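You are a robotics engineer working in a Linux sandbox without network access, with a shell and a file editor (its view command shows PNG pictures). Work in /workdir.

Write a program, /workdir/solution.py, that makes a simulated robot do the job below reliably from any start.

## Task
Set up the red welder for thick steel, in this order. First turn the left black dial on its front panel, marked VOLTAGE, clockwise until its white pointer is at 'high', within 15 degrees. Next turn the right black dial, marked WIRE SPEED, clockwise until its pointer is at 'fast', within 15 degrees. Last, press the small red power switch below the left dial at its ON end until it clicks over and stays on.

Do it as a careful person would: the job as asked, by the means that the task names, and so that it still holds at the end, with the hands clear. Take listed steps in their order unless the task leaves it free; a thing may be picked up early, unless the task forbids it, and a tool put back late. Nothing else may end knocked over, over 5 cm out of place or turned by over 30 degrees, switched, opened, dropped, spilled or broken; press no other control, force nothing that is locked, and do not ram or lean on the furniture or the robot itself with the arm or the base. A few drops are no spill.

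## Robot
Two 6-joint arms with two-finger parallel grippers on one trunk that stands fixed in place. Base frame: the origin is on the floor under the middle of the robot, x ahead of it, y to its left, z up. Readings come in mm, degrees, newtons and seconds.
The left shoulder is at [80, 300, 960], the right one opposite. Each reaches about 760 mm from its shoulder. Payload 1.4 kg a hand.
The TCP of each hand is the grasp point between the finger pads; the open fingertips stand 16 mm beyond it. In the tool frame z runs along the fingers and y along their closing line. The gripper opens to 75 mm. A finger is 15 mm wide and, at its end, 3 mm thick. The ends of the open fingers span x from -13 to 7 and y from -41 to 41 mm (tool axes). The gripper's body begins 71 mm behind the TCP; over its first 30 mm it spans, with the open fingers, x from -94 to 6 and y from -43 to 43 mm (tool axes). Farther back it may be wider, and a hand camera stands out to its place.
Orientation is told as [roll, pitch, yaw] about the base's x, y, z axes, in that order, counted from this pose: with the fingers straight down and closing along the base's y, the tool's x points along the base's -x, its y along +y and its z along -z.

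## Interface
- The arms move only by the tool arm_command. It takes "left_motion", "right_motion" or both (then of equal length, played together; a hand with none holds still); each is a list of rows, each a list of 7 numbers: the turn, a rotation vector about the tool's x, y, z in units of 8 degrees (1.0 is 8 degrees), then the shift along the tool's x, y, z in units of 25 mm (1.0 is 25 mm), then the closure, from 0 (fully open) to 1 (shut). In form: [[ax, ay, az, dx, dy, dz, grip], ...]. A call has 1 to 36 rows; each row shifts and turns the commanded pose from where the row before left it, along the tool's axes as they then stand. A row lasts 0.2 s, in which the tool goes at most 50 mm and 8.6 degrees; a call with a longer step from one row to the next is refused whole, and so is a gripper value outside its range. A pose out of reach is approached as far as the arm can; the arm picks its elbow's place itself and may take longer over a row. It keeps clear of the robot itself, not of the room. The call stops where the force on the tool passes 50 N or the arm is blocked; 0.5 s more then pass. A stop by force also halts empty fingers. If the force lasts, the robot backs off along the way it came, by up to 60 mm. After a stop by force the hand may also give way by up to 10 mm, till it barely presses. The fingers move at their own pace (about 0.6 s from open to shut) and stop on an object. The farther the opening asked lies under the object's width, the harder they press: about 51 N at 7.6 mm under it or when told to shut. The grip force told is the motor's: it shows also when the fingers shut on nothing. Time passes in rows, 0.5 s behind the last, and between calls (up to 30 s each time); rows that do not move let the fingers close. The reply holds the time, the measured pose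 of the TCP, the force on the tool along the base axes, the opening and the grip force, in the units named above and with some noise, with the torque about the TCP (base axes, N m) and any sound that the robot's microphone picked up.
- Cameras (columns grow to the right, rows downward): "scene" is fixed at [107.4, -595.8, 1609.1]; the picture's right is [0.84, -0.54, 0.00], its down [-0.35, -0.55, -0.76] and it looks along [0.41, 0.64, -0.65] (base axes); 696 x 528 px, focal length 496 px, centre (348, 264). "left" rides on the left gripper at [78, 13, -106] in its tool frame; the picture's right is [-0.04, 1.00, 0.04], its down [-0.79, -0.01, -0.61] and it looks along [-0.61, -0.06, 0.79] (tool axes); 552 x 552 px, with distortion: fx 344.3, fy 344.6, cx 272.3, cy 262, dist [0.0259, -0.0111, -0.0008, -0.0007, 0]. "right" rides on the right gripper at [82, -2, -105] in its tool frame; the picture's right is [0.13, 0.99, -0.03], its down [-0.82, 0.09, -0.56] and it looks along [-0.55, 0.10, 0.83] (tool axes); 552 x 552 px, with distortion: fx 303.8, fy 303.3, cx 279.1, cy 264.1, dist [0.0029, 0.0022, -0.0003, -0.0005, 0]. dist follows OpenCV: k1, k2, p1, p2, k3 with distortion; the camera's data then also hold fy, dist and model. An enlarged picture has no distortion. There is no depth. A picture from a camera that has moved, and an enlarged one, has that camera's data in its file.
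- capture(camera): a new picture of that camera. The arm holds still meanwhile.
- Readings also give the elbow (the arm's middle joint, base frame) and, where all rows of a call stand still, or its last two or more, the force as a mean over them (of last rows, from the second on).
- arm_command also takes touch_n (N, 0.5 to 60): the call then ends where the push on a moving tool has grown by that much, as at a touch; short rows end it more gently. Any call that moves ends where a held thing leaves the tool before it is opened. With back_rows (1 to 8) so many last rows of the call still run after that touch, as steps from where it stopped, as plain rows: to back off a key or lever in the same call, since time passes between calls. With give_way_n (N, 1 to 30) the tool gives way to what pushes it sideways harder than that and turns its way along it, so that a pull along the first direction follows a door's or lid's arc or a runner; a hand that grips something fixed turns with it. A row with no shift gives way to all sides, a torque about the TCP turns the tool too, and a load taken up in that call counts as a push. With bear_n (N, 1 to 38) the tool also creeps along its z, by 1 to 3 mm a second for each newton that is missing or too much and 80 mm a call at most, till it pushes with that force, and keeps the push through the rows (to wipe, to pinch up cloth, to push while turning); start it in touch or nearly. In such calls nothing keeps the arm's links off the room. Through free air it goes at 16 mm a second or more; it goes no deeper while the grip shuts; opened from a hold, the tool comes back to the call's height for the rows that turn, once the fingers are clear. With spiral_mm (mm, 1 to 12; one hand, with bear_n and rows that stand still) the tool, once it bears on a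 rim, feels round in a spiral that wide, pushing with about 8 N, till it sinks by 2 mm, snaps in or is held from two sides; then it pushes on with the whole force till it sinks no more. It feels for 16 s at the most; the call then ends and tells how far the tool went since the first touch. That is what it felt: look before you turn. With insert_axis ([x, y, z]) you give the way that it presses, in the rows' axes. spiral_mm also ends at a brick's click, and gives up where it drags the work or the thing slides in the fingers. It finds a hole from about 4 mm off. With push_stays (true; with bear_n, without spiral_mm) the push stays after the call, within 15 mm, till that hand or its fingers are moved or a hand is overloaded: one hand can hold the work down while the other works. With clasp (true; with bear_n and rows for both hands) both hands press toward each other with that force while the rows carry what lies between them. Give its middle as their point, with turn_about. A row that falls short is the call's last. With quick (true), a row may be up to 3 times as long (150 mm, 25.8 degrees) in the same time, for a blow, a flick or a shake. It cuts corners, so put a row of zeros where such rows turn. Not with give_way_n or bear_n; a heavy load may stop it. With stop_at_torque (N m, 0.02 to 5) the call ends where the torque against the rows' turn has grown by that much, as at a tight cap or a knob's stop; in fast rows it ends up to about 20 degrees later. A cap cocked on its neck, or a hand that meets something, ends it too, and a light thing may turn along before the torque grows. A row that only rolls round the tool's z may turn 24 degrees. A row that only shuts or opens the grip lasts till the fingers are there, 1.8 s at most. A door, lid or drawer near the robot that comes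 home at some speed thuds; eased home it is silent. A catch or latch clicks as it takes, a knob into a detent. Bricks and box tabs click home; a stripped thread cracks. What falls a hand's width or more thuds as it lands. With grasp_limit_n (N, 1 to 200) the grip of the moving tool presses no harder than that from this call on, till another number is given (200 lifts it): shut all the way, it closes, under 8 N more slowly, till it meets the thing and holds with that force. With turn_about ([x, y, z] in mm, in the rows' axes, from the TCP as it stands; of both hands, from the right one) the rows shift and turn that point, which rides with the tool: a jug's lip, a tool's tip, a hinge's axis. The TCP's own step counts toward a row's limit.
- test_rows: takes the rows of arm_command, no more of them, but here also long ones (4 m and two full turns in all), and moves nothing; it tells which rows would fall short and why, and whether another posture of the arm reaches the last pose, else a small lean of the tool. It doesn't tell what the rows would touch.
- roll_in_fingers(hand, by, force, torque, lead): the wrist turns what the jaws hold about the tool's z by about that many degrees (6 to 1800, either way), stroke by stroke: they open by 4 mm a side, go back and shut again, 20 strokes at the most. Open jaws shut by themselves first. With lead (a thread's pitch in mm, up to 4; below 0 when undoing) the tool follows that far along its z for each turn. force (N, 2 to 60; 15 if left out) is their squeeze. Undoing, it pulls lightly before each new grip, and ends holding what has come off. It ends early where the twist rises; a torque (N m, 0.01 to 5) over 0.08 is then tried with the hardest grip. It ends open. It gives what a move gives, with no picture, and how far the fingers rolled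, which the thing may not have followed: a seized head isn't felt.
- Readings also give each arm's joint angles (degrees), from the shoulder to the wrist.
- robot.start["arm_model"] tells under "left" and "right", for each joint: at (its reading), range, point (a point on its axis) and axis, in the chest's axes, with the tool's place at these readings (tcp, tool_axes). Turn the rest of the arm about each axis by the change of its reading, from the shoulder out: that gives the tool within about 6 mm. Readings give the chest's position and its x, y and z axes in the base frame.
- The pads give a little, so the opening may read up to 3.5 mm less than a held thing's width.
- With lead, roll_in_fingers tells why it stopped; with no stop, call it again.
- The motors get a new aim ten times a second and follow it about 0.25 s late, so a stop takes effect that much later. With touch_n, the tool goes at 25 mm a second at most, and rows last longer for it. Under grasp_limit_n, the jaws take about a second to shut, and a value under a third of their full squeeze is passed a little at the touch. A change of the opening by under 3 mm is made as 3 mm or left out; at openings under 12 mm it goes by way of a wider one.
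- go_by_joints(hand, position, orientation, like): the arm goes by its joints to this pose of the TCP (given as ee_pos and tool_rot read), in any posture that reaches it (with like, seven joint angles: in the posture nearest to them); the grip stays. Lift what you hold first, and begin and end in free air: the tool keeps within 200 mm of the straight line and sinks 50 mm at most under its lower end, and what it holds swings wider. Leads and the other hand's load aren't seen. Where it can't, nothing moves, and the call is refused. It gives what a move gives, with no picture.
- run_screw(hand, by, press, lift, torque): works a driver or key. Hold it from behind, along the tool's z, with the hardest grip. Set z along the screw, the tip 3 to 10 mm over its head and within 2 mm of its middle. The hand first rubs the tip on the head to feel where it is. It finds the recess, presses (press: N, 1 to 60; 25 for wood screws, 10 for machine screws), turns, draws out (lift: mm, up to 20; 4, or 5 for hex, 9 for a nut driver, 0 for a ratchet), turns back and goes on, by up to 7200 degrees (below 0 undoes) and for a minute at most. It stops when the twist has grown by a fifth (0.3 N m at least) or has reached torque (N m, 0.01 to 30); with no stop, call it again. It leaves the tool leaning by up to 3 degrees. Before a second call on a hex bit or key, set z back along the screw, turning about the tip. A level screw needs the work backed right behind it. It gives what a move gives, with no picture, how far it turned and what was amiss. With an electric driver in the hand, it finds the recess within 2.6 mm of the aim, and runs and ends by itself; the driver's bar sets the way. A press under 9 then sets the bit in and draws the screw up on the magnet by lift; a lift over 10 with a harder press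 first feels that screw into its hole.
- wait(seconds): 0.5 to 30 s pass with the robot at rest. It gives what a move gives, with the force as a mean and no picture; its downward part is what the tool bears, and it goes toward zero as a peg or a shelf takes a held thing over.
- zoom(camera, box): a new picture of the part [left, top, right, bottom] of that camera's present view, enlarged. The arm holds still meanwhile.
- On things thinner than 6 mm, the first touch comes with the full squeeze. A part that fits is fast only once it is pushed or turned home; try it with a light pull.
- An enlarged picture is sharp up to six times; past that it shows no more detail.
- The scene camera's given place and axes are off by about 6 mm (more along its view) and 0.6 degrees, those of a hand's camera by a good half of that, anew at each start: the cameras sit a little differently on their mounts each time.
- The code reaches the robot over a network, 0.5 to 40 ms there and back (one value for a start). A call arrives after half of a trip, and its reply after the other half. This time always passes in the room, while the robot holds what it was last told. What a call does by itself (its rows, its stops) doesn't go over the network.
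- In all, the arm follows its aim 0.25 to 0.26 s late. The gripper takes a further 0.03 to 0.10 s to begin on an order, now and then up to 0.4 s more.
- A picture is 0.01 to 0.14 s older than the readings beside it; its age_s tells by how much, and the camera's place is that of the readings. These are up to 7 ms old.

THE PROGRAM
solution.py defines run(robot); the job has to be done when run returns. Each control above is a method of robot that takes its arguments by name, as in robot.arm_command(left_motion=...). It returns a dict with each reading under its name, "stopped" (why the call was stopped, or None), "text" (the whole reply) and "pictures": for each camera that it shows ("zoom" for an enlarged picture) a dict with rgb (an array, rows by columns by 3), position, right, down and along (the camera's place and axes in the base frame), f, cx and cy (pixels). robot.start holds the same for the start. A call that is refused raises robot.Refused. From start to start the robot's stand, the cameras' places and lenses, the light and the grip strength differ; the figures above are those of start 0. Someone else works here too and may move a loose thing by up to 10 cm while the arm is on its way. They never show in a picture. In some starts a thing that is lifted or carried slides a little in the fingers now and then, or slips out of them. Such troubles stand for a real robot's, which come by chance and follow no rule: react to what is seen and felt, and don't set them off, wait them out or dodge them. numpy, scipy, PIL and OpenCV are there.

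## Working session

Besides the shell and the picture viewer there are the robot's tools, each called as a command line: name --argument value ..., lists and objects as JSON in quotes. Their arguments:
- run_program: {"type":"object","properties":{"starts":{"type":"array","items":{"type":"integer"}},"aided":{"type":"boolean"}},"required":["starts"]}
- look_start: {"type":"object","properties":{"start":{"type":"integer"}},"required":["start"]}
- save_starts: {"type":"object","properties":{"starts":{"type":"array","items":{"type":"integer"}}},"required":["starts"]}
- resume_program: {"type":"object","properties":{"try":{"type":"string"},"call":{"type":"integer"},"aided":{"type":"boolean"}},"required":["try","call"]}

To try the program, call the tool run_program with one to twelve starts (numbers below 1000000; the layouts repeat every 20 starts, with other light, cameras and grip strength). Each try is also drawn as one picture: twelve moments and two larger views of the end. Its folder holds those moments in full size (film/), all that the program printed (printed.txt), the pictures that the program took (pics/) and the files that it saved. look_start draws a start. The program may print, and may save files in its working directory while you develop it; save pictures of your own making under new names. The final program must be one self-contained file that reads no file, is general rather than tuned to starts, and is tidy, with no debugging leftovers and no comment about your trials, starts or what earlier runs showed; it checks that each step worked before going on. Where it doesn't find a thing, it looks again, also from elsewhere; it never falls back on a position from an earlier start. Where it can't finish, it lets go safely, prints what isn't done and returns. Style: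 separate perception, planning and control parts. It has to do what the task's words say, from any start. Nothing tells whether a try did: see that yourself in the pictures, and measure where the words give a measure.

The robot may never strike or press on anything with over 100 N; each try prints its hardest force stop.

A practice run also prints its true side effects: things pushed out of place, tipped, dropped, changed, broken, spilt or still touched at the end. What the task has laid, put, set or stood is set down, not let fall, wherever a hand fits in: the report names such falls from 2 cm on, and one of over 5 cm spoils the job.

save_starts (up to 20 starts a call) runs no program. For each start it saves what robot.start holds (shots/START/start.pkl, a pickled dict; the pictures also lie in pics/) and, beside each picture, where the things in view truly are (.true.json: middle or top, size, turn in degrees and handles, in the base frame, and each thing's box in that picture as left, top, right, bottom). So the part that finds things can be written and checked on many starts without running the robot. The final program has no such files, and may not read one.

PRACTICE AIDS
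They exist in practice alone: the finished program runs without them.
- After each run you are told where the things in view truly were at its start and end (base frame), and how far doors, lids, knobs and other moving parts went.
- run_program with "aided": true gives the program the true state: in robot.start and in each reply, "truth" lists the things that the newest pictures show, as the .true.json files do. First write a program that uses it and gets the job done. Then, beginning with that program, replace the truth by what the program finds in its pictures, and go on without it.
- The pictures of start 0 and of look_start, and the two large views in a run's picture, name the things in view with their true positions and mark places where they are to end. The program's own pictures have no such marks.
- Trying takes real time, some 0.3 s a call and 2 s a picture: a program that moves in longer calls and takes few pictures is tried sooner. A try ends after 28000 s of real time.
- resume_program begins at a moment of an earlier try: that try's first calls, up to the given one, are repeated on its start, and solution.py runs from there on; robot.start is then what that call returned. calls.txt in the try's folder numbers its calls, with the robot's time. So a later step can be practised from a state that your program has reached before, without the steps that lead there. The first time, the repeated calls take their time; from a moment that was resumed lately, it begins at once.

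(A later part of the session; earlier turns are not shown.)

```bash
cd /workdir && wc -l dev/main.py && sed -n 1,330p dev/main.py
```

```text
891 dev/main.py
"""Set up the welder: VOLTAGE to 'high', WIRE SPEED to 'fast', then the power switch ON.

The hand cameras find the front panel by its lettering. Every picture of it also calibrates
the arm that took it, so that the fingers go where the controls truly are.

Lengths are in mm, angles in degrees, poses are 4 x 4 matrices. The panel frame lies midway
between the dials, with x to the right, y down and z into the welder.
"""
from collections import namedtuple
from functools import lru_cache, partial
from itertools import product

import cv2
import numpy as np
from scipy.optimize import least_squares
from scipy.spatial.transform import Rotation


class Trouble(Exception):
    """A step could not be done."""


# --------------------------------------------------------------------------------------------
# Geometry
# --------------------------------------------------------------------------------------------

X, Y, Z = np.eye(3)
inv = np.linalg.inv
norm = np.linalg.norm


def unit(v):
    return np.asarray(v, float) / norm(v)


def pose(axes, origin=(0, 0, 0)):
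    m = np.eye(4)
    m[:3, :3], m[:3, 3] = axes, origin
    return m


def shift(offset):
    return pose(np.eye(3), offset)


def turn(rotvec):
    return pose(cv2.Rodrigues(np.radians(np.asarray(rotvec, float)))[0])


def motion(six):
    """The pose given by a rotation vector and a shift."""
    return shift(six[3:]) @ turn(six[:3])


def difference(a, b):
    """The rotation vector and shift, in the axes of a, that lead from pose a to pose b."""
    d = inv(a) @ b
    return np.r_[Rotation.from_matrix(d[:3, :3]).as_rotvec(degrees=True), d[:3, 3]]


def apply(m, points):
    return np.asarray(points, float) @ m[:3, :3].T + m[:3, 3]


def wrap(angle):
    return (angle + 180) % 360 - 180


# --------------------------------------------------------------------------------------------
# The hand and the welder's front panel (at its nominal size; the true size is measured)
# --------------------------------------------------------------------------------------------

FINGERS_DOWN = pose(np.diag([-1, 1, -1]))
FINGERTIP = np.array([0, 0, 16])                       # in the tool frame
TIP_CORNERS = np.array([[5.5, 0, 16], [-5, 0, 16]])
PAD = np.array([-3, 0, 8])                             # middle of the pads near their ends
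PALM, PALM_RADIUS = np.array([-44, 0, -85]), 50
CAMERA_RADIUS = 20

FACING_ROBOT = pose([[0, 0, 1], [-1, 0, 0], [0, -1, 0]])    # panel axes in the base frame
FACING_PANEL = turn(90 * Z)                                 # tool axes in the panel frame

Word = namedtuple("Word", "text x y width height")
WORDS = [Word(*w) for w in (
    ("Braco", -63.5, -76.0, 54.4, 14.8), ("mizza", -7.7, -76.5, 52.4, 16.0),
    ("MIG", 49.3, -75.3, 26.4, 16.4), ("140", 80.2, -75.3, 24.8, 17.6),
    ("medium", -54.8, -32.4, 31.2, 8.0), ("medium", 55.2, -32.4, 31.2, 7.6),
    ("low", -91.1, 0.0, 16.0, 9.2), ("high", -18.8, 0.1, 16.0, 9.6),
    ("slow", 23.6, 16.0, 21.6, 9.2), ("fast", 86.4, 16.0, 19.6, 9.2),
    ("VOLTAGE", -55.4, 42.2, 62.4, 10.4), ("WIRE", 35.8, 42.4, 27.6, 8.0),
    ("SPEED", 70.5, 42.3, 35.6, 8.0), ("ON", -60.0, 67.1, 14.0, 7.6),
    ("OFF", -59.5, 123.6, 20.8, 6.8), ("POWER", -9.8, 112.2, 28.8, 5.6),
    ("230 V", 45.9, 89.9, 24.4, 7.2), ("wire", 29.7, 100.3, 16.8, 8.0),
    ("0.8 mm", 79.4, 100.4, 30.4, 7.6), ("EARTH", -59.7, 157.3, 32.0, 7.2),
    ("TORCH", 50.1, 151.2, 32.8, 7.2),
)]
PRINT_CORNER, PRINT_SIZE = np.array([-106, -94]), np.array([212, 300])
RULE = ((-98, -61), (98, -59))                         # the line under the maker's name
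CASE_HALF_WIDTH = 115

Dial = namedtuple("Dial", "name centre mark")
DIALS = [Dial("VOLTAGE", (-54.8, 0), "high"), Dial("WIRE SPEED", (55.2, 0), "fast")]
DIAL_WIDTH, DIAL_HEIGHT, POINTER_LENGTH = 37, 24, 17

ROCKER_ON_END = np.array([-59.8, 86, -13])             # while the switch is off
LAMP, LAMP_RADIUS = np.array([-9.8, 93.2, -3]), 5


# --------------------------------------------------------------------------------------------
# Perception
# --------------------------------------------------------------------------------------------

Match = namedtuple("Match", "word pixel coarseness")
Sighting = namedtuple("Sighting", "view panel matches")     # panel: its pose in the camera


class View:
    """A picture together with its camera."""

    def __init__(self, picture):
        self.rgb = np.asarray(picture["rgb"], np.float32)
        self.grey = self.rgb @ np.float32([0.15, 0.7, 0.15])
        self.size = np.array(self.grey.shape[::-1])
        self.focal = np.array([picture["f"], picture.get("fy", picture["f"])])
        self.centre = np.array([picture["cx"], picture["cy"]]) - 0.5
        self.dist = picture.get("dist", np.zeros(5))
        axes = np.column_stack([picture[k] for k in ("right", "down", "along")])
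        self.pose = pose(Rotation.from_matrix(axes).as_matrix(), picture["position"])

    def project(self, frame, points):
        """Pixels of points that are given in a frame with this pose in the camera."""
        p = apply(frame, points)
        x, y = (np.clip(p[..., i] / np.maximum(p[..., 2], 1e-3), -2, 2) for i in (0, 1))
        k1, k2, p1, p2, k3 = self.dist
        r2 = np.minimum(x * x + y * y, 2.5)
        gain = 1 + r2 * (k1 + r2 * (k2 + r2 * k3))
        u = x * gain + 2 * p1 * x * y + p2 * (r2 + 2 * x * x)
        v = y * gain + 2 * p2 * x * y + p1 * (r2 + 2 * y * y)
        return np.stack([u, v], -1) * self.focal + self.centre

    def shows(self, frame, points):
        pixels = self.project(frame, points)
        return bool(np.all((pixels >= 1) & (pixels <= self.size - 2)))

    def sample(self, image, frame, grid):
        pixels = self.project(frame, grid).astype(np.float32)
        return cv2.remap(image, pixels, None, cv2.INTER_LINEAR)

    def flatten(self, image, frame, shape, step):
        """The frame's xy plane round its origin, seen squarely at step mm per pixel."""
        x, y = np.meshgrid(*(step * (np.arange(n) - (n - 1) / 2) for n in shape[::-1]))
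        return self.sample(image, frame, np.stack([x, y, 0 * x], -1))


def blur(image, sigma):
    return cv2.GaussianBlur(image, (0, 0), sigma)


def ink(grey, stroke):
    """How much each pixel looks like part of a light line thinner than stroke pixels."""
    light = np.log(blur(grey, 0.6) + 20)
    ridges = cv2.morphologyEx(light, cv2.MORPH_TOPHAT, np.ones((stroke, stroke), np.uint8))
    return np.clip(ridges - 0.08, 0, 0.6)


@lru_cache(maxsize=None)
def lettering(word, step):
    """The word drawn at its size, with step mm per pixel."""
    sheet = np.zeros((200, 700), np.uint8)
    cv2.putText(sheet, word.text, (10, 120), cv2.FONT_HERSHEY_SIMPLEX, 3, 255, 9, cv2.LINE_AA)
    x, y, w, h = cv2.boundingRect((sheet > 100).astype(np.uint8))
    size = round(word.width / step), round(word.height / step)
    return cv2.resize(sheet[y:y + h, x:x + w] / np.float32(255), size,
                      interpolation=cv2.INTER_AREA)


@lru_cache(maxsize=None)
def sketch(step):
    """All the panel's printing, blurred, with step mm per pixel."""
    fine = 0.5
    sheet = np.zeros((PRINT_SIZE[::-1] / fine).astype(int), np.float32)
    for word in WORDS:
        drawn = lettering(word, fine)
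        corner = np.array([word.x - word.width / 2, word.y - word.height / 2])
        x, y = np.rint((corner - PRINT_CORNER) / fine).astype(int)
        sheet[y:y + drawn.shape[0], x:x + drawn.shape[1]] = drawn
    (x0, y0), (x1, y1) = ((RULE - PRINT_CORNER) / fine).astype(int)
    sheet[y0:y1, x0:x1] = 1
    return blur(cv2.resize(sheet, None, fx=fine / step, fy=fine / step,
                           interpolation=cv2.INTER_AREA), 1)


def best_fit(image, template):
    """The best correlation of the template, and its offset from the image's middle."""
    scores = cv2.matchTemplate(image, template, cv2.TM_CCOEFF_NORMED)
    _, score, _, (x, y) = cv2.minMaxLoc(scores)
    rows, columns = scores.shape
    if not (0 < x < columns - 1 and 0 < y < rows - 1):
        return 0.0, np.zeros(3)
    dx, dy = ((a - c) / (2 * (a - 2 * b + c) - 1e-9)
              for a, b, c in (scores[y, x - 1:x + 2], scores[y - 1:y + 2, x]))
    return score, np.array([x + dx - (columns - 1) / 2, y + dy - (rows - 1) / 2, 0])


def match_word(view, panel, word, reach):
    """Where the word shows, within reach mm of the place that the panel's pose gives it."""
    step = 0.4
    frame = panel @ shift([word.x, word.y, 0])
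    corners = [[i * word.width / 2, j * word.height / 2, 0] for i in (-1, 1) for j in (-1, 1)]
    if not view.shows(frame, corners):
        return None
    top_left, bottom_left, top_right, _ = view.project(frame, corners)
    mm_per_pixel = np.array([word.width / norm(top_right - top_left),
                             word.height / norm(bottom_left - top_left)])
    if mm_per_pixel.max() > 4:
        return None
    sigma = 0.6 * np.hypot(mm_per_pixel, 1) / step
    template = cv2.GaussianBlur(np.pad(lettering(word, step), 6), (0, 0), sigma[0],
                                sigmaY=sigma[1])
    patch = view.flatten(view.grey, frame, np.add(template.shape, 2 * int(reach / step)), step)
    score, offset = best_fit(blur(patch, 0.6 / step), template)
    if score < 0.6:
        return None
    return Match(word, view.project(frame, offset * step), mm_per_pixel.mean())


def fit_panel(view, panel, matches, tolerance):
    """The panel's pose that explains the matches best, and the misfit of each."""
    points = [[m.word.x, m.word.y, 0] for m in matches]
    pixels = np.array([m.pixel for m in matches])
    weights = np.array([[4 * m.coarseness / np.hypot(1, m.coarseness)] for m in matches])

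    def misfit(change):
        return (view.project(panel @ motion(change), points) - pixels) * weights

    change = least_squares(lambda c: np.r_[misfit(c).ravel(), c[:3] / 6], np.zeros(6),
                           loss="cauchy", f_scale=tolerance).x
    return panel @ motion(change), norm(misfit(change), axis=1)


def lock_on(view, panel):
    """Refine a rough pose of the panel word by word; None unless enough words agree."""
    for reach, tolerance in ((12, 8), (5, 3), (2.5, 1)):
        matches = [m for m in (match_word(view, panel, w, reach) for w in WORDS) if m]
        if len(matches) < 4:
            return None
        panel, misfits = fit_panel(view, panel, matches, tolerance)
    matches = [m for m, misfit in zip(matches, misfits) if misfit < 2]
    return Sighting(view, panel, matches) if len(matches) >= 7 else None


def search_panel(view):
    """Find the upright panel anywhere in the picture."""
    step = 4
    marks = ink(view.grey, int(view.focal[0] / 45) | 1)
    ray = np.r_[(view.size * [0.5, 0.35] - view.centre) / view.focal, 1]
    print_middle = np.r_[PRINT_CORNER + PRINT_SIZE / 2, 0]
    guesses = []
    for distance in np.geomspace(170, 850, 29):
        soft = blur(marks, step * view.focal[0] / distance)
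        n = int(min(distance * view.size[0] / view.focal[0], 900) / step) + 50
        grain = np.float32(0.02 * (np.indices((n, n)).sum(0) % 2))    # blank areas score low
        place = inv(view.pose) @ shift(apply(view.pose, ray * distance))
        for yaw, roll in product((-20, -10, 0, 10, 20), (-5, 0, 5)):
            plane = place @ turn(yaw * Z) @ turn(roll * X) @ FACING_ROBOT
            flat = view.flatten(soft, plane, (n, n), step) + grain
            score, offset = best_fit(flat, sketch(step))
            guesses.append((score, plane @ shift(offset * step - print_middle)))
    for _, guess in sorted(guesses, key=lambda g: -g[0])[:10]:
        sighting = lock_on(view, guess)
        if sighting and len(sighting.matches) >= 10:
            return sighting
    return None


def mark_angle(dial):
    """The direction of the dial's wanted setting, clockwise from straight up."""
    word = next(w for w in WORDS if w.text == dial.mark)
    return np.degrees(np.arctan2(word.x - dial.centre[0], dial.centre[1] - word.y))


def pointer_angle(sighting, dial):
    """The direction of the white line on the dial's face, or None if it isn't clear."""
    view = sighting.view
    face = sighting.panel @ shift([*dial.centre, -DIAL_HEIGHT])
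    angles = np.radians(np.arange(360))[:, None]
    outward = np.stack([np.sin(angles), -np.cos(angles), 0 * angles], -1)
    spokes = outward * POINTER_LENGTH * np.linspace(0.35, 0.85, 12)[:, None]
    beside = 3.5 * np.cross(Z, outward)
    on, left, right = (np.log(view.sample(view.grey, face, spokes + d) + 20)
                       for d in (0, -beside, beside))
    contrast = np.percentile(on - np.maximum(left, right), 25, axis=1)
    best = int(contrast.argmax())
    if contrast[best] < 0.25 or not view.shows(face, spokes[best] * 1.2):
        return None
    near = np.arange(best - 20, best + 21)
    light = np.exp(on[near % 360, 5:]).mean(1)
    return wrap(np.average(near, weights=np.maximum(light - (light.min() + light.max()) / 2, 0)))


def lamp_lit(sighting):
    """Whether the POWER lamp shines; None if neither its light nor its green lens shows."""
    view, step, n = sighting.view, 0.5, 24
    lens = sighting.panel @ shift(LAMP)
    if not view.shows(lens, LAMP_RADIUS * np.array([X, Y, -X, -Y])):
        return None
    patch = view.flatten(view.rgb, lens, (2 * n + 1, 2 * n + 1), step)
    radius = np.hypot(*(np.indices(patch.shape[:2]) - n)) * step / LAMP_RADIUS
    inside, around = (np.median(patch[part], axis=0) for part in (radius < 0.6, radius > 2))
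    if inside[1] - around[1] > 90:
        return True
    red, green, _ = (inside + 10) / (around + 10)
    return False if green > 1.25 * red else None


class Calibration:
    """One arm's joint offsets and camera mount, and the panel's pose and size, from pictures."""

    OFFSET_SPREAD = np.array([0.7, 0.7, 0.7, 2.5, 2.5, 2.5])
    MOUNT_SPREAD = np.array([0.3, 0.3, 0.3, 3, 3, 4])

    def __init__(self, kinematics, mount):
        self.kinematics = kinematics
        self.given_mount = self.mount = mount
        self.offsets = np.zeros(6)
        self.panel = None
        self.scale = 1.0
        self.records = []

    def true_pose(self, read, joints, offsets=None):
```

```bash
cd /workdir && sed -n 330,891p dev/main.py
```

```text
    def true_pose(self, read, joints, offsets=None):
        """Where the tool truly is at these readings."""
        forward = self.kinematics.forward
        offsets = self.offsets if offsets is None else offsets
        return forward(joints + offsets) @ inv(forward(joints)) @ read

    def expected_panel(self, read, joints):
        """The panel's pose in the camera at these readings, at the panel's nominal size."""
        panel = inv(self.true_pose(read, joints) @ self.mount) @ self.panel
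        return pose(panel[:3, :3], panel[:3, 3] / self.scale)

    def seen_tool(self, sighting):
        """The tool's pose in the panel frame, as this one picture tells it."""
        panel = sighting.panel
        return inv(self.mount @ pose(panel[:3, :3], panel[:3, 3] * self.scale))

    def add(self, read, joints, sighting):
        self.records.append((read, joints, sighting.panel))
        rough = self.true_pose(read, joints) @ inv(self.seen_tool(sighting))

        def unpack(x):
            return x[:6], self.given_mount @ motion(x[6:12]), rough @ motion(x[12:18]), x[18]

        def misfit(x):
            offsets, mount, panel, scale = unpack(x)
            lean = np.degrees(panel[2, [0, 2]])
            terms = [offsets / self.OFFSET_SPREAD, x[6:12] / self.MOUNT_SPREAD, lean / 0.2,
                     [(scale - 1) / 0.08]]
            for tool, angles, seen in self.records:
                camera = self.true_pose(tool, angles, offsets) @ mount
                error = difference(panel, camera @ pose(seen[:3, :3], seen[:3, 3] * scale))
                doubt = max(1, norm(seen[:3, 3]) / 280) ** 2
                terms.append(error / np.repeat([0.2, 1], 3) / doubt)
            return np.concatenate(terms)

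        first = np.r_[self.offsets, difference(self.given_mount, self.mount), np.zeros(6),
                      self.scale]
        best = least_squares(misfit, first, loss="soft_l1", f_scale=2.5, x_scale="jac").x
        self.offsets, self.mount, self.panel, self.scale = unpack(best)


# --------------------------------------------------------------------------------------------
# Planning
# --------------------------------------------------------------------------------------------

RAISED_HEIGHT = 1230
SHORTEST_SWEEP = 25        # after a shorter one, a dial may snap back into its detent

Press = namedtuple("Press", "cost touch")


class Stroke(namedtuple("Stroke", "cost face grip start sweep")):
    """A grip on a dial's face, rolled about the dial's axis from start on by sweep."""

    def at(self, roll):
        return self.face @ turn(roll * Z) @ self.grip

    def roll_of(self, tool):
        return difference(self.face, tool @ inv(self.grip))[2]


class Kinematics:
    """The arm as its readings tell it: base yaw, three pitch joints, wrist yaw and roll."""

    JOINTS = [0, 1, 3, 4, 5, 6]

    def __init__(self, start, hand):
        model = start["arm_model"][hand]
        chest = np.array(start["chest position"])
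        self.at, self.limits, points, axes = (
            np.array(model[key])[self.JOINTS] for key in ("at", "range", "point", "axis"))
        self.points, self.axes = points + chest, [unit(a) for a in axes]
        tool_axes = Rotation.from_matrix(np.transpose(model["tool_axes"])).as_matrix()
        self.tool = pose(tool_axes, model["tcp"] + chest)
        along = tool_axes[:, 2]
        wrist = self.points[5] + along * ((self.points[4] - self.points[5]) @ along)
        self.wrist = apply(inv(self.tool), wrist)
        self.links = norm(np.diff([*self.points[1:4], wrist], axis=0), axis=1)
        self.shoulder_radius = norm((self.points[1] - self.points[0])[:2])
        self.sense = np.sign(self.axes[0][2])
        self.zero = self.at - self._angles(self.tool)

    def forward(self, joints):
        m = np.eye(4)
        for axis, point, change in zip(self.axes, self.points, joints - self.at):
            m = m @ shift(point) @ turn(axis * change) @ shift(-point)
        return m @ self.tool

    def inverse(self, tool):
        """Elbow-up joint angles; the elbow comes out straight if the pose is too far."""
        return self._angles(tool) + self.zero

    def elbow_bend(self, joints):
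        return joints[2] - self.zero[2]

    def margin(self, joints):
        """How far the nearest joint is from its end."""
        return min((joints - self.limits[:, 0]).min(), (self.limits[:, 1] - joints).min())

    def _angles(self, tool):
        upper, fore, short = self.links
        wrist = apply(tool, self.wrist) - [*self.points[0][:2], self.points[1][2]]
        out = unit(wrist * [1, 1, 0])
        side = np.array([-out[1], out[0], 0])
        along = tool[:3, 2]
        link = unit(along - side * (along @ side))
        chord = wrist - short * link - self.shoulder_radius * out
        bend = np.arccos(np.clip((chord @ chord - upper**2 - fore**2) / (2 * upper * fore), -1, 1))
        lift = (np.arctan2(chord @ out, chord[2])
                - np.arctan2(fore * np.sin(bend), upper + fore * np.cos(bend)))
        pitch = np.arctan2(link @ out, link[2]) % (2 * np.pi) - lift - bend
        under = link[2] * out - (link @ out) * Z
        roll = np.arctan2(-under @ tool[:3, 1], under @ tool[:3, 0])
        return np.degrees([self.sense * np.arctan2(out[1], out[0]), lift, bend, pitch,
                           -self.sense * np.arcsin(along @ side), self.sense * roll])


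def straight_path(a, b, mm=30, degrees=6):
    change = difference(a, b)
    n = int(max(norm(change[:3]) / degrees, norm(change[3:]) / mm)) + 1
    return [a @ motion(change * (i + 1) / n) for i in range(n)]


def joint_path(kinematics, a, b):
    """Poses from a to b along a straight line in joint space, which stays within reach."""
    first, last = kinematics.inverse(a), kinematics.inverse(b)
    n = len(straight_path(a, b, 25, 5))
    path = [a]
    for joints in np.linspace(first, last, n + 1)[1:]:
        path += straight_path(path[-1], kinematics.forward(joints), 40, 8)
    return path[1:]


def raised_pose(position, yaw=0, dip=35):
    """The fingers point ahead, dip degrees below level; the camera then looks about level."""
    return shift(position) @ turn(yaw * Z) @ turn((dip - 90) * Y) @ FINGERS_DOWN


def pose_above(kinematics, start):
    """Straight above where the hand hangs, with the fingers swung up and outward."""
    across = unit(np.cross(start[:3, 3] - kinematics.points[0], Z))
    axes = turn(55 * across) @ start
    return pose(axes[:3, :3], [*start[:2, 3], RAISED_HEIGHT])


def parking_pose(side):
    """Out of the other arm's way."""
    return raised_pose([320, side * 340, RAISED_HEIGHT], side * 10)


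def lookout_poses(side):
    """Places, well above the bench, from which to look round for the welder."""
    return [raised_pose([x, side * y, z], -side * yaw, dip) for x, y, z, yaw, dip in (
        (360, 190, 1230, 28, 35), (380, 150, 1230, 8, 32), (360, 120, 1230, 45, 32),
        (360, 260, 1230, -15, 35), (360, 190, 1300, 28, 15))]


def backed_off(target, distance):
    """A pose in the panel frame, moved straight away from the panel."""
    return shift(-distance * Z) @ target


class Planner:
    """Chooses tool poses in the panel frame that one arm can take."""

    def __init__(self, kinematics, calibration):
        self.kinematics = kinematics
        self.calibration = calibration

    def joints(self, target):
        """The joint readings at which the tool is truly at the target."""
        return self.kinematics.inverse(self.calibration.panel @ target) - self.calibration.offsets

    def strain(self, target):
        """Zero for an easy pose; it grows toward the ends of reach and beside the welder."""
        joints = self.joints(target)
        bend = self.kinematics.elbow_bend(joints) + min(0, self.calibration.offsets[2])
        margin = self.kinematics.margin(joints)
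        camera, palm = (target @ self.calibration.mount)[:3, 3], apply(target, PALM)
        if bend < 10 or margin < 10 or camera[2] > -CAMERA_RADIUS - DIAL_HEIGHT - 10:
            return np.inf
        width = max(abs(camera[0]) + CAMERA_RADIUS, abs(palm[0]) + PALM_RADIUS)
        overhang = max(0, width - CASE_HALF_WIDTH * self.calibration.scale - 20)
        return (max(0, 45 - bend) / 17) ** 2 + max(0, 20 - margin) / 10 + overhang / 20

    def viewpoint(self, x, y, distance, yaw, dip, roll):
        """A pose for looking at the panel, drawn back as far as reach demands, or None."""
        aim = turn(yaw * Y) @ turn(-dip * X) @ FACING_PANEL @ turn(roll * Z)
        for extra in range(0, 141, 20):
            target = shift([x, y, -distance - extra]) @ aim
            joints = self.joints(target)
            if self.kinematics.elbow_bend(joints) > 30 and self.kinematics.margin(joints) > 10:
                return target
        return None

    def stroke(self, dial, angle):
        """The best grip and clockwise sweep toward turning the dial by the angle, or None."""
        scale = self.calibration.scale
        face = shift(scale * np.array([*dial.centre, -DIAL_HEIGHT])) @ FACING_PANEL
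        rolls = np.arange(-110, 111, 5)
        sizes = {abs(angle) / n for n in (1, 2, 3, 4) if abs(angle) / n > SHORTEST_SWEEP}
        sizes.add(min(abs(angle), SHORTEST_SWEEP))
        options = []
        for depth, lean in product((0.62 * DIAL_HEIGHT * scale, 12, 10.5, 9, 7.5, 6),
                                   range(-40, 16, 5)):
            grip = turn(lean * Y) @ shift(-PAD)
            grip = shift((depth - apply(grip, TIP_CORNERS)[:, 2].max()) * Z) @ grip
            strains = [self.strain(face @ turn(roll * Z) @ grip) for roll in rolls]
            weakness = ((lean + 5) / 18) ** 2 + max(0, 13.5 - depth) ** 2 / 4
            for size in sizes:
                sweep, n = np.copysign(size, angle), int(round(size / 5)) + 1
                for i in range(len(rolls) - n + 1):
                    middle = (rolls[i] + rolls[i + n - 1]) / 2
                    cost = (np.ceil(angle / sweep - 0.1) + weakness + max(strains[i:i + n])
                            + abs(middle) / 80)
                    if np.isfinite(cost):
                        options.append(Stroke(cost, face, grip, middle - sweep / 2, sweep))
        return min(options, key=lambda s: s.cost, default=None)

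    def press(self):
        """The best pose with the shut fingertips on the rocker's ON end, or None."""
        spot = shift(self.calibration.scale * ROCKER_ON_END)
        options = []
        for yaw, dip, roll in product(range(-30, 31, 10), range(-15, 21, 5), range(-90, 91, 15)):
            touch = (spot @ turn(yaw * Y) @ turn(-dip * X) @ FACING_PANEL @ turn(roll * Z)
                     @ shift(-FINGERTIP))
            cost = (max(self.strain(backed_off(touch, d)) for d in (-15, 40))
                    + (yaw / 15) ** 2 + ((dip - 12) / 15) ** 2 + abs(roll) / 80)
            if np.isfinite(cost):
                options.append(Press(cost, touch))
        return min(options, key=lambda p: p.cost, default=None)


# --------------------------------------------------------------------------------------------
# Control
# --------------------------------------------------------------------------------------------

OPEN, SHUT = 0.0, 1.0
STANDOFF = 45
ON_MARK = 5                # a pointer this near its mark counts as set
NEAR_TRUNK = 420           # a hand no farther ahead than this has free air behind it
TOUCH_LIMIT = 20           # N as read, which includes the joints' friction
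PRESS_LIMIT = 38           # likewise
TWIST_LIMIT = 1.0          # N m


class Arm:
    """Moves one hand, and keeps track of where it is against the panel."""

    def __init__(self, robot, hand):
        self.robot, self.hand = robot, hand
        self.side = 1 if hand == "left" else -1
        self.reply = robot.start
        self.command = self.read_pose()
        self.grip = OPEN
        self.kinematics = Kinematics(robot.start, hand)
        mount = inv(self.command) @ View(robot.start["pictures"][hand]).pose
        self.calibration = Calibration(self.kinematics, mount)
        self.planner = Planner(self.kinematics, self.calibration)
        self.correction = np.zeros(3)      # what the latest picture adds to the calibration
        self.surveyed = False

    def reading(self, name):
        return np.array(self.reply[f"{self.hand}_{name}"])

    def read_pose(self):
        axes = Rotation.from_euler("xyz", self.reading("tool_rot"), degrees=True).as_matrix()
        return pose(axes, self.reading("ee_pos")) @ FINGERS_DOWN

    def readings(self):
        return self.read_pose(), self.reading("joint angles")[Kinematics.JOINTS]

    def where(self):
        """The tool's true pose in the panel frame."""
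        tool = self.calibration.true_pose(*self.readings())
        return shift(self.correction) @ inv(self.calibration.panel) @ tool

    def command_for(self, target):
        return self.kinematics.forward(self.planner.joints(shift(-self.correction) @ target))

    def follow(self, path, **options):
        """Command these poses in turn; False if the arm was stopped or fell short."""
        for i in range(0, len(path), 36):
            rows = []
            for step in path[i:i + 36]:
                change = difference(self.command, step) / np.repeat([8, 25], 3)
                rows.append([*change.tolist(), self.grip])
                self.command = step
            self.reply = self.robot.arm_command(**{f"{self.hand}_motion": rows}, **options)
            if self.reply["stopped"] or "out of reach" in self.reply["text"]:
                self.command = self.read_pose()
                return False
        return True

    def set_grip(self, grip):
        self.grip = grip
        self.follow([self.command] * 3)

    def travel(self, command):
        """Go through free air to a pose in the base frame."""
        if not self.follow(joint_path(self.kinematics, self.command, command)):
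            if self.reply["stopped"]:
                raise Trouble(f"the {self.hand} arm was stopped: {self.reply['stopped']}")

    def go(self, target):
        """Go through free air to a pose in the panel frame."""
        self.travel(self.command_for(target))

    def slide(self, target):
        """Go straight to a pose in the panel frame, making up for the arm's present lag."""
        lag = self.command @ inv(self.read_pose())
        self.follow(straight_path(self.command, lag @ self.command_for(target), 8))
        return not self.reply["stopped"]

    def offset_from(self, target):
        """How far the fingertips are beside a pose in the panel frame, and how far short."""
        offset = apply(target, FINGERTIP) - apply(self.where(), FINGERTIP)
        return norm(offset[:2]), offset[2]

    def approach(self, target, tolerance):
        """Come up to a pose in the panel frame; True if the fingertips got there.

        Every step goes forward, since the arm's lag jumps when its joints reverse.
        """
        self.go(backed_off(target, STANDOFF + 15))
        self.go(backed_off(target, STANDOFF - 5))
        self.look()
        if not all(self.slide(backed_off(target, gap)) for gap in (20, 8, 0)):
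            return False
        _, short = self.offset_from(target)
        if short > 1.5:
            self.nudge(min(short, 4))
        beside, short = self.offset_from(target)
        return beside < tolerance and short < 3

    def nudge(self, distance):
        """Move the command toward the panel."""
        return self.follow([shift(distance * self.calibration.panel[:3, 2]) @ self.command])

    def push_till_click(self, touch):
        """Press on a spot in short steps, till it clicks, resists too hard or is missed."""
        for _ in range(16):
            if not self.nudge(1.5) or "click" in (self.reply.get("heard") or ""):
                break
            force = -self.reading("contact_force") @ self.calibration.panel[:3, 2]
            if force > PRESS_LIMIT or self.offset_from(touch)[0] > 8:
                break

    def sweep(self, stroke):
        """Roll the gripped dial through the stroke, unless it keeps resisting."""
        roll, end = stroke.start, stroke.start + stroke.sweep
        for _ in range(3):
            rolls = np.linspace(roll, end, int(abs(end - roll) / 5) + 2)
            first, *rest = (self.command_for(stroke.at(r)) for r in rolls)
            if (self.follow(straight_path(self.command, first, 8))
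                    and self.follow(rest, stop_at_torque=TWIST_LIMIT)):
                break
            roll = stroke.roll_of(self.where())

    def relax(self):
        """Stop pushing on what the hand touches."""
        self.follow(straight_path(self.command, self.read_pose(), 8))

    def rise(self):
        """Lift the hand from where it hangs, feeling for things that stick out above it."""
        def creep(goal):
            return self.follow(straight_path(self.command, goal, 20), touch_n=TOUCH_LIMIT)

        self.set_grip(SHUT)                            # the hand is slimmer that way
        above = pose_above(self.kinematics, self.command)
        if self.command[0, 3] < NEAR_TRUNK:
            creep(shift(-40 * X) @ self.command)
        for sidestep in (35, -70, 105, None):
            if creep(above):
                break
            if sidestep is None:
                raise Trouble(f"the {self.hand} hand cannot be lifted")
            creep(shift([0, self.side * sidestep, -15]) @ self.command)
        self.grip = OPEN
        self.travel(parking_pose(self.side))

    def withdraw(self):
        """Draw the fingers straight back until they are clear of the controls."""
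        here = self.where()
        missing = apply(here, FINGERTIP)[2] + DIAL_HEIGHT + STANDOFF - 10
        if missing > 10:
            goal = self.command_for(backed_off(here, missing))
            self.follow(straight_path(self.command, goal, 8))

    def park(self):
        """Let go, and take the hand well away from the welder."""
        if self.grip != OPEN:
            self.set_grip(OPEN)
        self.withdraw()
        self.go(backed_off(self.where(), 90))
        self.travel(parking_pose(self.side))

    def look(self):
        """Take a picture and learn from it; gives the panel as sighted, or None."""
        view = View(self.robot.capture(camera=self.hand)["pictures"][self.hand])
        sighting = None
        if self.calibration.panel is not None:
            sighting = lock_on(view, self.calibration.expected_panel(*self.readings()))
        sighting = sighting or search_panel(view)
        self.correction = np.zeros(3)
        if sighting and not self.surveyed:
            self.calibration.add(*self.readings(), sighting)
        elif sighting and norm(sighting.panel[:3, 3]) < 280:
            seen = self.calibration.seen_tool(sighting)
            self.correction = apply(seen, FINGERTIP) - apply(self.where(), FINGERTIP)
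        return sighting


class Job:
    """The steps of the task, each checked by sight before the next begins."""

    def __init__(self, robot):
        self.arms = [Arm(robot, "left"), Arm(robot, "right")]
        self.active = None

    def find_welder(self):
        for arm in self.arms:
            arm.rise()
        for arm in self.arms:
            if self.spot(arm):
                self.employ(arm)
                for other in self.arms:
                    other.calibration.panel = arm.calibration.panel
                    other.calibration.scale = arm.calibration.scale
                return
        raise Trouble("the welder's panel was not found")

    @staticmethod
    def spot(arm):
        """Look round from afar until the panel is in view."""
        for lookout in lookout_poses(arm.side):
            arm.travel(lookout)
            if arm.look():
                return True
        arm.travel(parking_pose(arm.side))
        return False

    @staticmethod
    def survey(arm):
        """Calibrate the arm by looking at the panel with the wrist in various postures."""
        side = arm.side
        for x, y, distance, yaw, dip, roll in (
                (-40, -30, 230, 18, 22, 0), (0, -20, 190, -5, 15, 55), (-20, -20, 150, 25, 5, 50),
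                (0, -20, 150, 20, 25, -55), (-20, 0, 120, -5, 0, -50), (-20, 10, 100, 5, 5, 0)):
            target = arm.planner.viewpoint(side * x, y, distance, side * yaw, dip, side * roll)
            if target is not None:
                arm.go(target)
                arm.look()
        if len(arm.calibration.records) < 5:
            raise Trouble(f"the {arm.hand} camera does not see the panel well enough")
        arm.surveyed = True

    def employ(self, arm):
        """Let this arm, calibrated, be the one that works at the panel."""
        if self.active not in (None, arm):
            self.active.park()
        self.active = arm
        if not arm.surveyed:
            if not arm.calibration.records and not self.spot(arm):
                raise Trouble(f"the {arm.hand} camera does not find the panel")
            self.survey(arm)

    def choose(self, make_plan):
        """Employ the arm with the easiest plan, favouring the one at work; gives that plan."""
        while True:
            plans = {arm: make_plan(arm.planner) for arm in self.arms}
            able = [arm for arm in self.arms if plans[arm]]
            if not able:
                raise Trouble("it is out of both arms' reach")
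            arm = min(able, key=lambda a: plans[a].cost + 0.5 * (a is not self.active))
            calibrated = arm.surveyed
            self.employ(arm)
            if calibrated:
                return plans[arm]

    def observe(self, name, place, read):
        """What read() makes of a sighting of this place on the panel, from here or elsewhere."""
        arm = self.active
        x, y = np.divide(place[:2], 2)
        viewpoints = [(x, y, 120, 10 * arm.side, 15, 0), (x, y - 30, 170, 0, 25, 0),
                      (x, y - 20, 140, 20 * arm.side, 5, -30 * arm.side)]
        targets = [t for t in (arm.planner.viewpoint(*v) for v in viewpoints) if t is not None]
        if norm(apply(arm.where(), FINGERTIP)[:2] - place[:2]) < 70:
            targets.insert(0, None)                    # farther aside, a finger may hide it
        for target in targets:
            if target is not None:
                arm.go(target)
            sighting = arm.look()
            value = read(sighting) if sighting else None
            if value is not None:
                return value
        raise Trouble(f"{name} cannot be seen")

    def missing_turn(self, dial):
        """How far clockwise the dial has still to go."""
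        return mark_angle(dial) - self.observe(f"the pointer of {dial.name}", dial.centre,
                                               partial(pointer_angle, dial=dial))

    def powered(self):
        return self.observe("the POWER lamp", LAMP, lamp_lit)

    def set_dial(self, dial):
        missing, idle_strokes = self.missing_turn(dial), 0
        while abs(missing) > ON_MARK:
            if idle_strokes == 6:
                raise Trouble(f"{dial.name} stays {missing:.0f} degrees from '{dial.mark}'")
            self.turn_dial(self.choose(partial(Planner.stroke, dial=dial, angle=missing)))
            before, missing = missing, self.missing_turn(dial)
            idle_strokes += abs(missing) > abs(before) - 4

    def turn_dial(self, stroke):
        """Grip the dial, turn it about its own axis, let go and draw back."""
        arm = self.active
        if arm.approach(stroke.at(stroke.start), tolerance=6):
            arm.set_grip(SHUT)
            if abs(arm.reading("opening") / arm.calibration.scale - DIAL_WIDTH) < 7:
                arm.sweep(stroke)
                arm.relax()
            arm.set_grip(OPEN)
        arm.withdraw()

    def switch_on(self):
        if self.powered():
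            return
        for lower in (0, 0, 2.5, -2.5, 0):
            touch = shift(lower * Y) @ self.choose(Planner.press).touch
            arm = self.active
            arm.set_grip(SHUT)
            if arm.approach(backed_off(touch, 6), tolerance=4):
                arm.push_till_click(touch)
            arm.withdraw()
            if self.powered():
                return
        raise Trouble("the POWER lamp stays dark")

    def let_go(self):
        if self.active:
            self.active.park()


def run(robot):
    job = Job(robot)
    steps = [(f"{dial.name} to '{dial.mark}'", partial(job.set_dial, dial)) for dial in DIALS]
    steps.append(("power switch on", job.switch_on))
    try:
        job.find_welder()
        while steps:
            name, do = steps[0]
            do()
            print("Done:", name)
            steps.pop(0)
    except (Trouble, robot.Refused) as trouble:
        print(f"Not done: {', '.join(name for name, _ in steps)} ({trouble})")
    try:
        job.let_go()
    except (Trouble, robot.Refused) as trouble:
        print(f"Not done: parking the hand ({trouble})")
```

```bash
cd /workdir && cat dev/wrap.py && cat dev/summ.py && ls
```

```text
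# ---- development wrapper
import pickle, sys, time, traceback
_run = run
_LINES = []; _PICS = []; _ARMS = {}
np.set_printoptions(precision=1, suppress=True, linewidth=250)
def _log(*a): _LINES.append(' '.join(str(x) for x in a))
def _truth(r):
    return {x['name'].split()[0][:4]: x['now'] for x in r.get('truth', []) or [] if x['name'] in ('voltage dial', 'wire speed dial', 'welder power switch')}
class _Robot:
    def __init__(s, r): s.r = r; s.start = r.start; s.Refused = r.Refused; s.n = 0
    def __getattr__(s, name):
        f = getattr(s.r, name)
        def g(**kw):
            r = f(**kw); s.n += 1
            who = '/'.join(x.name for x in traceback.extract_stack()[-5:-1] if x.name not in ('follow', 'run', '_look'))
            if name == 'arm_command':
                h = 'left' if 'left_motion' in kw else 'right'; a = _ARMS[h]; a.reply = r
                tip = apply(a.where(), FINGERTIP) / a.calibration.scale if a.calibration.panel is not None else None
                extra = {k: v for k, v in r.items() if not k.startswith(('left_', 'right_', 'chest')) and k not in ('t', 'text', 'pictures', 'truth') and 'allow' not in k and v is not None}
                _log(s.n, r['t'], who, h[0], 'tip', tip, 'lag', a.command[:3, 3] - r[h + '_ee_pos'], '%.1f' % difference(a.read_pose(), a.command)[2], 'F', r[h + '_contact_force'], 'Mx', r[h + '_wrist_torque'][0], 'op', r[h + '_opening'], r[h + '_gripper_force'], 'el', r[h + '_joint angles'][3], extra or '')
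                _PICS.append(dict(kind='move', n=s.n, hand=h, who=who, rows=kw[h + '_motion'], cmd=a.command, reply={k: v for k, v in r.items() if k != 'pictures'}))
            elif name in ('capture', 'zoom'):
                s.truth = _truth(r)
            else: _log(s.n, name, r['text'][:200])
            return r
        return g
_init = Arm.__init__
def _i(s, robot, hand): _init(s, robot, hand); _ARMS[hand] = s
Arm.__init__ = _i
_olook = Arm.look
def _look(s, *a, **k):
    t = time.process_time(); r = _olook(s, *a, **k); c = s.calibration
    f = lambda v: None if v is None else round(float(v), 1)
    _log(s.robot.n, ' LOOK', s.hand[0], r and len(r.matches), 's %.3f' % c.scale, 'dq', c.offsets, 'mnt', c.mount[:3, 3] - c.given_mount[:3, 3], 'corr', s.correction, 'ptr', r and [f(pointer_angle(r, d)) for d in DIALS], 'lamp', r and lamp_lit(r), s.robot.truth or '', 'cpu %.1f' % (time.process_time() - t))
    _PICS.append(dict(kind='look', n=s.robot.n, hand=s.hand, panel=r and r.panel, nm=r and len(r.matches), mount=c.mount, scale=c.scale, base=c.panel, offsets=c.offsets, truth=s.robot.truth, readings=s.readings(), opening=s.reading('opening')))
    return r
Arm.look = _look
_ostroke = Planner.stroke
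def _stroke(s, dial, angle, *a, **k):
    r = _ostroke(s, dial, angle, *a, **k)
    _log('   PLAN', 'r' if s.kinematics.sense > 0 else 'l', dial.name, '%.1f' % angle, r and 'cost %.2f start %.0f sweep %.0f lean %.0f depth %.1f' % (r.cost, r.start, r.sweep, difference(np.eye(4), r.grip)[1], apply(r.grip, TIP_CORNERS)[:, 2].max()))
    return r
Planner.stroke = _stroke
_opress = Planner.press
def _press(s, *a, **k):
    r = _opress(s, *a, **k)
    _log('   PLAN press', 'r' if s.kinematics.sense > 0 else 'l', r and ('%.2f' % r.cost, difference(FACING_PANEL, r.touch)[:3]))
    return r
Planner.press = _press
def run(robot):
    try: _run(_Robot(robot))
    finally:
        open('log.txt', 'w').write('\n'.join(_LINES) + '\n'); pickle.dump(_PICS, open('log.pkl', 'wb'))
import sys,re,glob,pickle,numpy as np
np.set_printoptions(precision=1,suppress=True,linewidth=200)
for d in sorted(glob.glob(f'runs/{sys.argv[1]}_*'),key=lambda s:int(s.split('start')[1])):
    try: T=open(d+'/log.txt').read().splitlines()
    except FileNotFoundError: continue
    L=pickle.load(open(d+'/log.pkl','rb'))
    M=[l for l in L if l['kind']=='move']; K=[l for l in L if l['kind']=='look']
    grips=[(m['hand'][0],m['reply'][m['hand']+'_opening']) for m in M if m['who'].endswith('turn_dial/set_grip') and m['rows'][0][6]==1]
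    appr=sum(1 for m in M if m['who'].endswith('approach/go/travel'))//2
    F=max((np.linalg.norm(m['reply'][m['hand']+'_contact_force']),m['n'],m['who'].split('/')[-1]) for m in M)
    push=[t for t in T if 'push_till' in t]
    err=[]
    for t in T:
        m=re.search(r"ptr \[(.*), (.*)\] lamp (\w+) \{(.*)\}",t)
        if m:
            tr=eval('{'+m[4]+'}')
            for v,k in ((m[1],'volt'),(m[2],'wire')):
                if v!='None' and k in tr: err.append(float(v)-tr[k])
            if m[3]!='None' and 'weld' in tr and (m[3]=='True')!=(tr['weld']>0): print('LAMP WRONG',t)
    print(d[5:],'grips',' '.join(f'{h}{o:.0f}' for h,o in grips),'| approaches',appr,'| looks',len(K),'failed',sum(k['panel'] is None for k in K),'| Fmax %.0f@%d %s'%F,'| ptr err',err and '%.1f..%.1f'%(min(err),max(err)),'| pushes',len(push),push and re.search(r'tip (\[[^]]*\])',push[-1])[1],push and [re.search(r'F \[([^,]*)',p)[1] for p in push[-3:]], push and 'click' in push[-1])
    for m in M:
        r=m['reply']
        if r['stopped'] or 'reach' in r['text']: print('    ',m['n'],m['who'],[t[:170] for t in r['text'].splitlines() if 'reach' in t or t.startswith('stopped')])
dev
pics
runs
shots
solution.py
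start0
```

```bash
cd /workdir && cat dev/main.py dev/wrap.py > solution.py && python3 -c "import ast;ast.parse(open('solution.py').read())"
```

```text
(no output)
```

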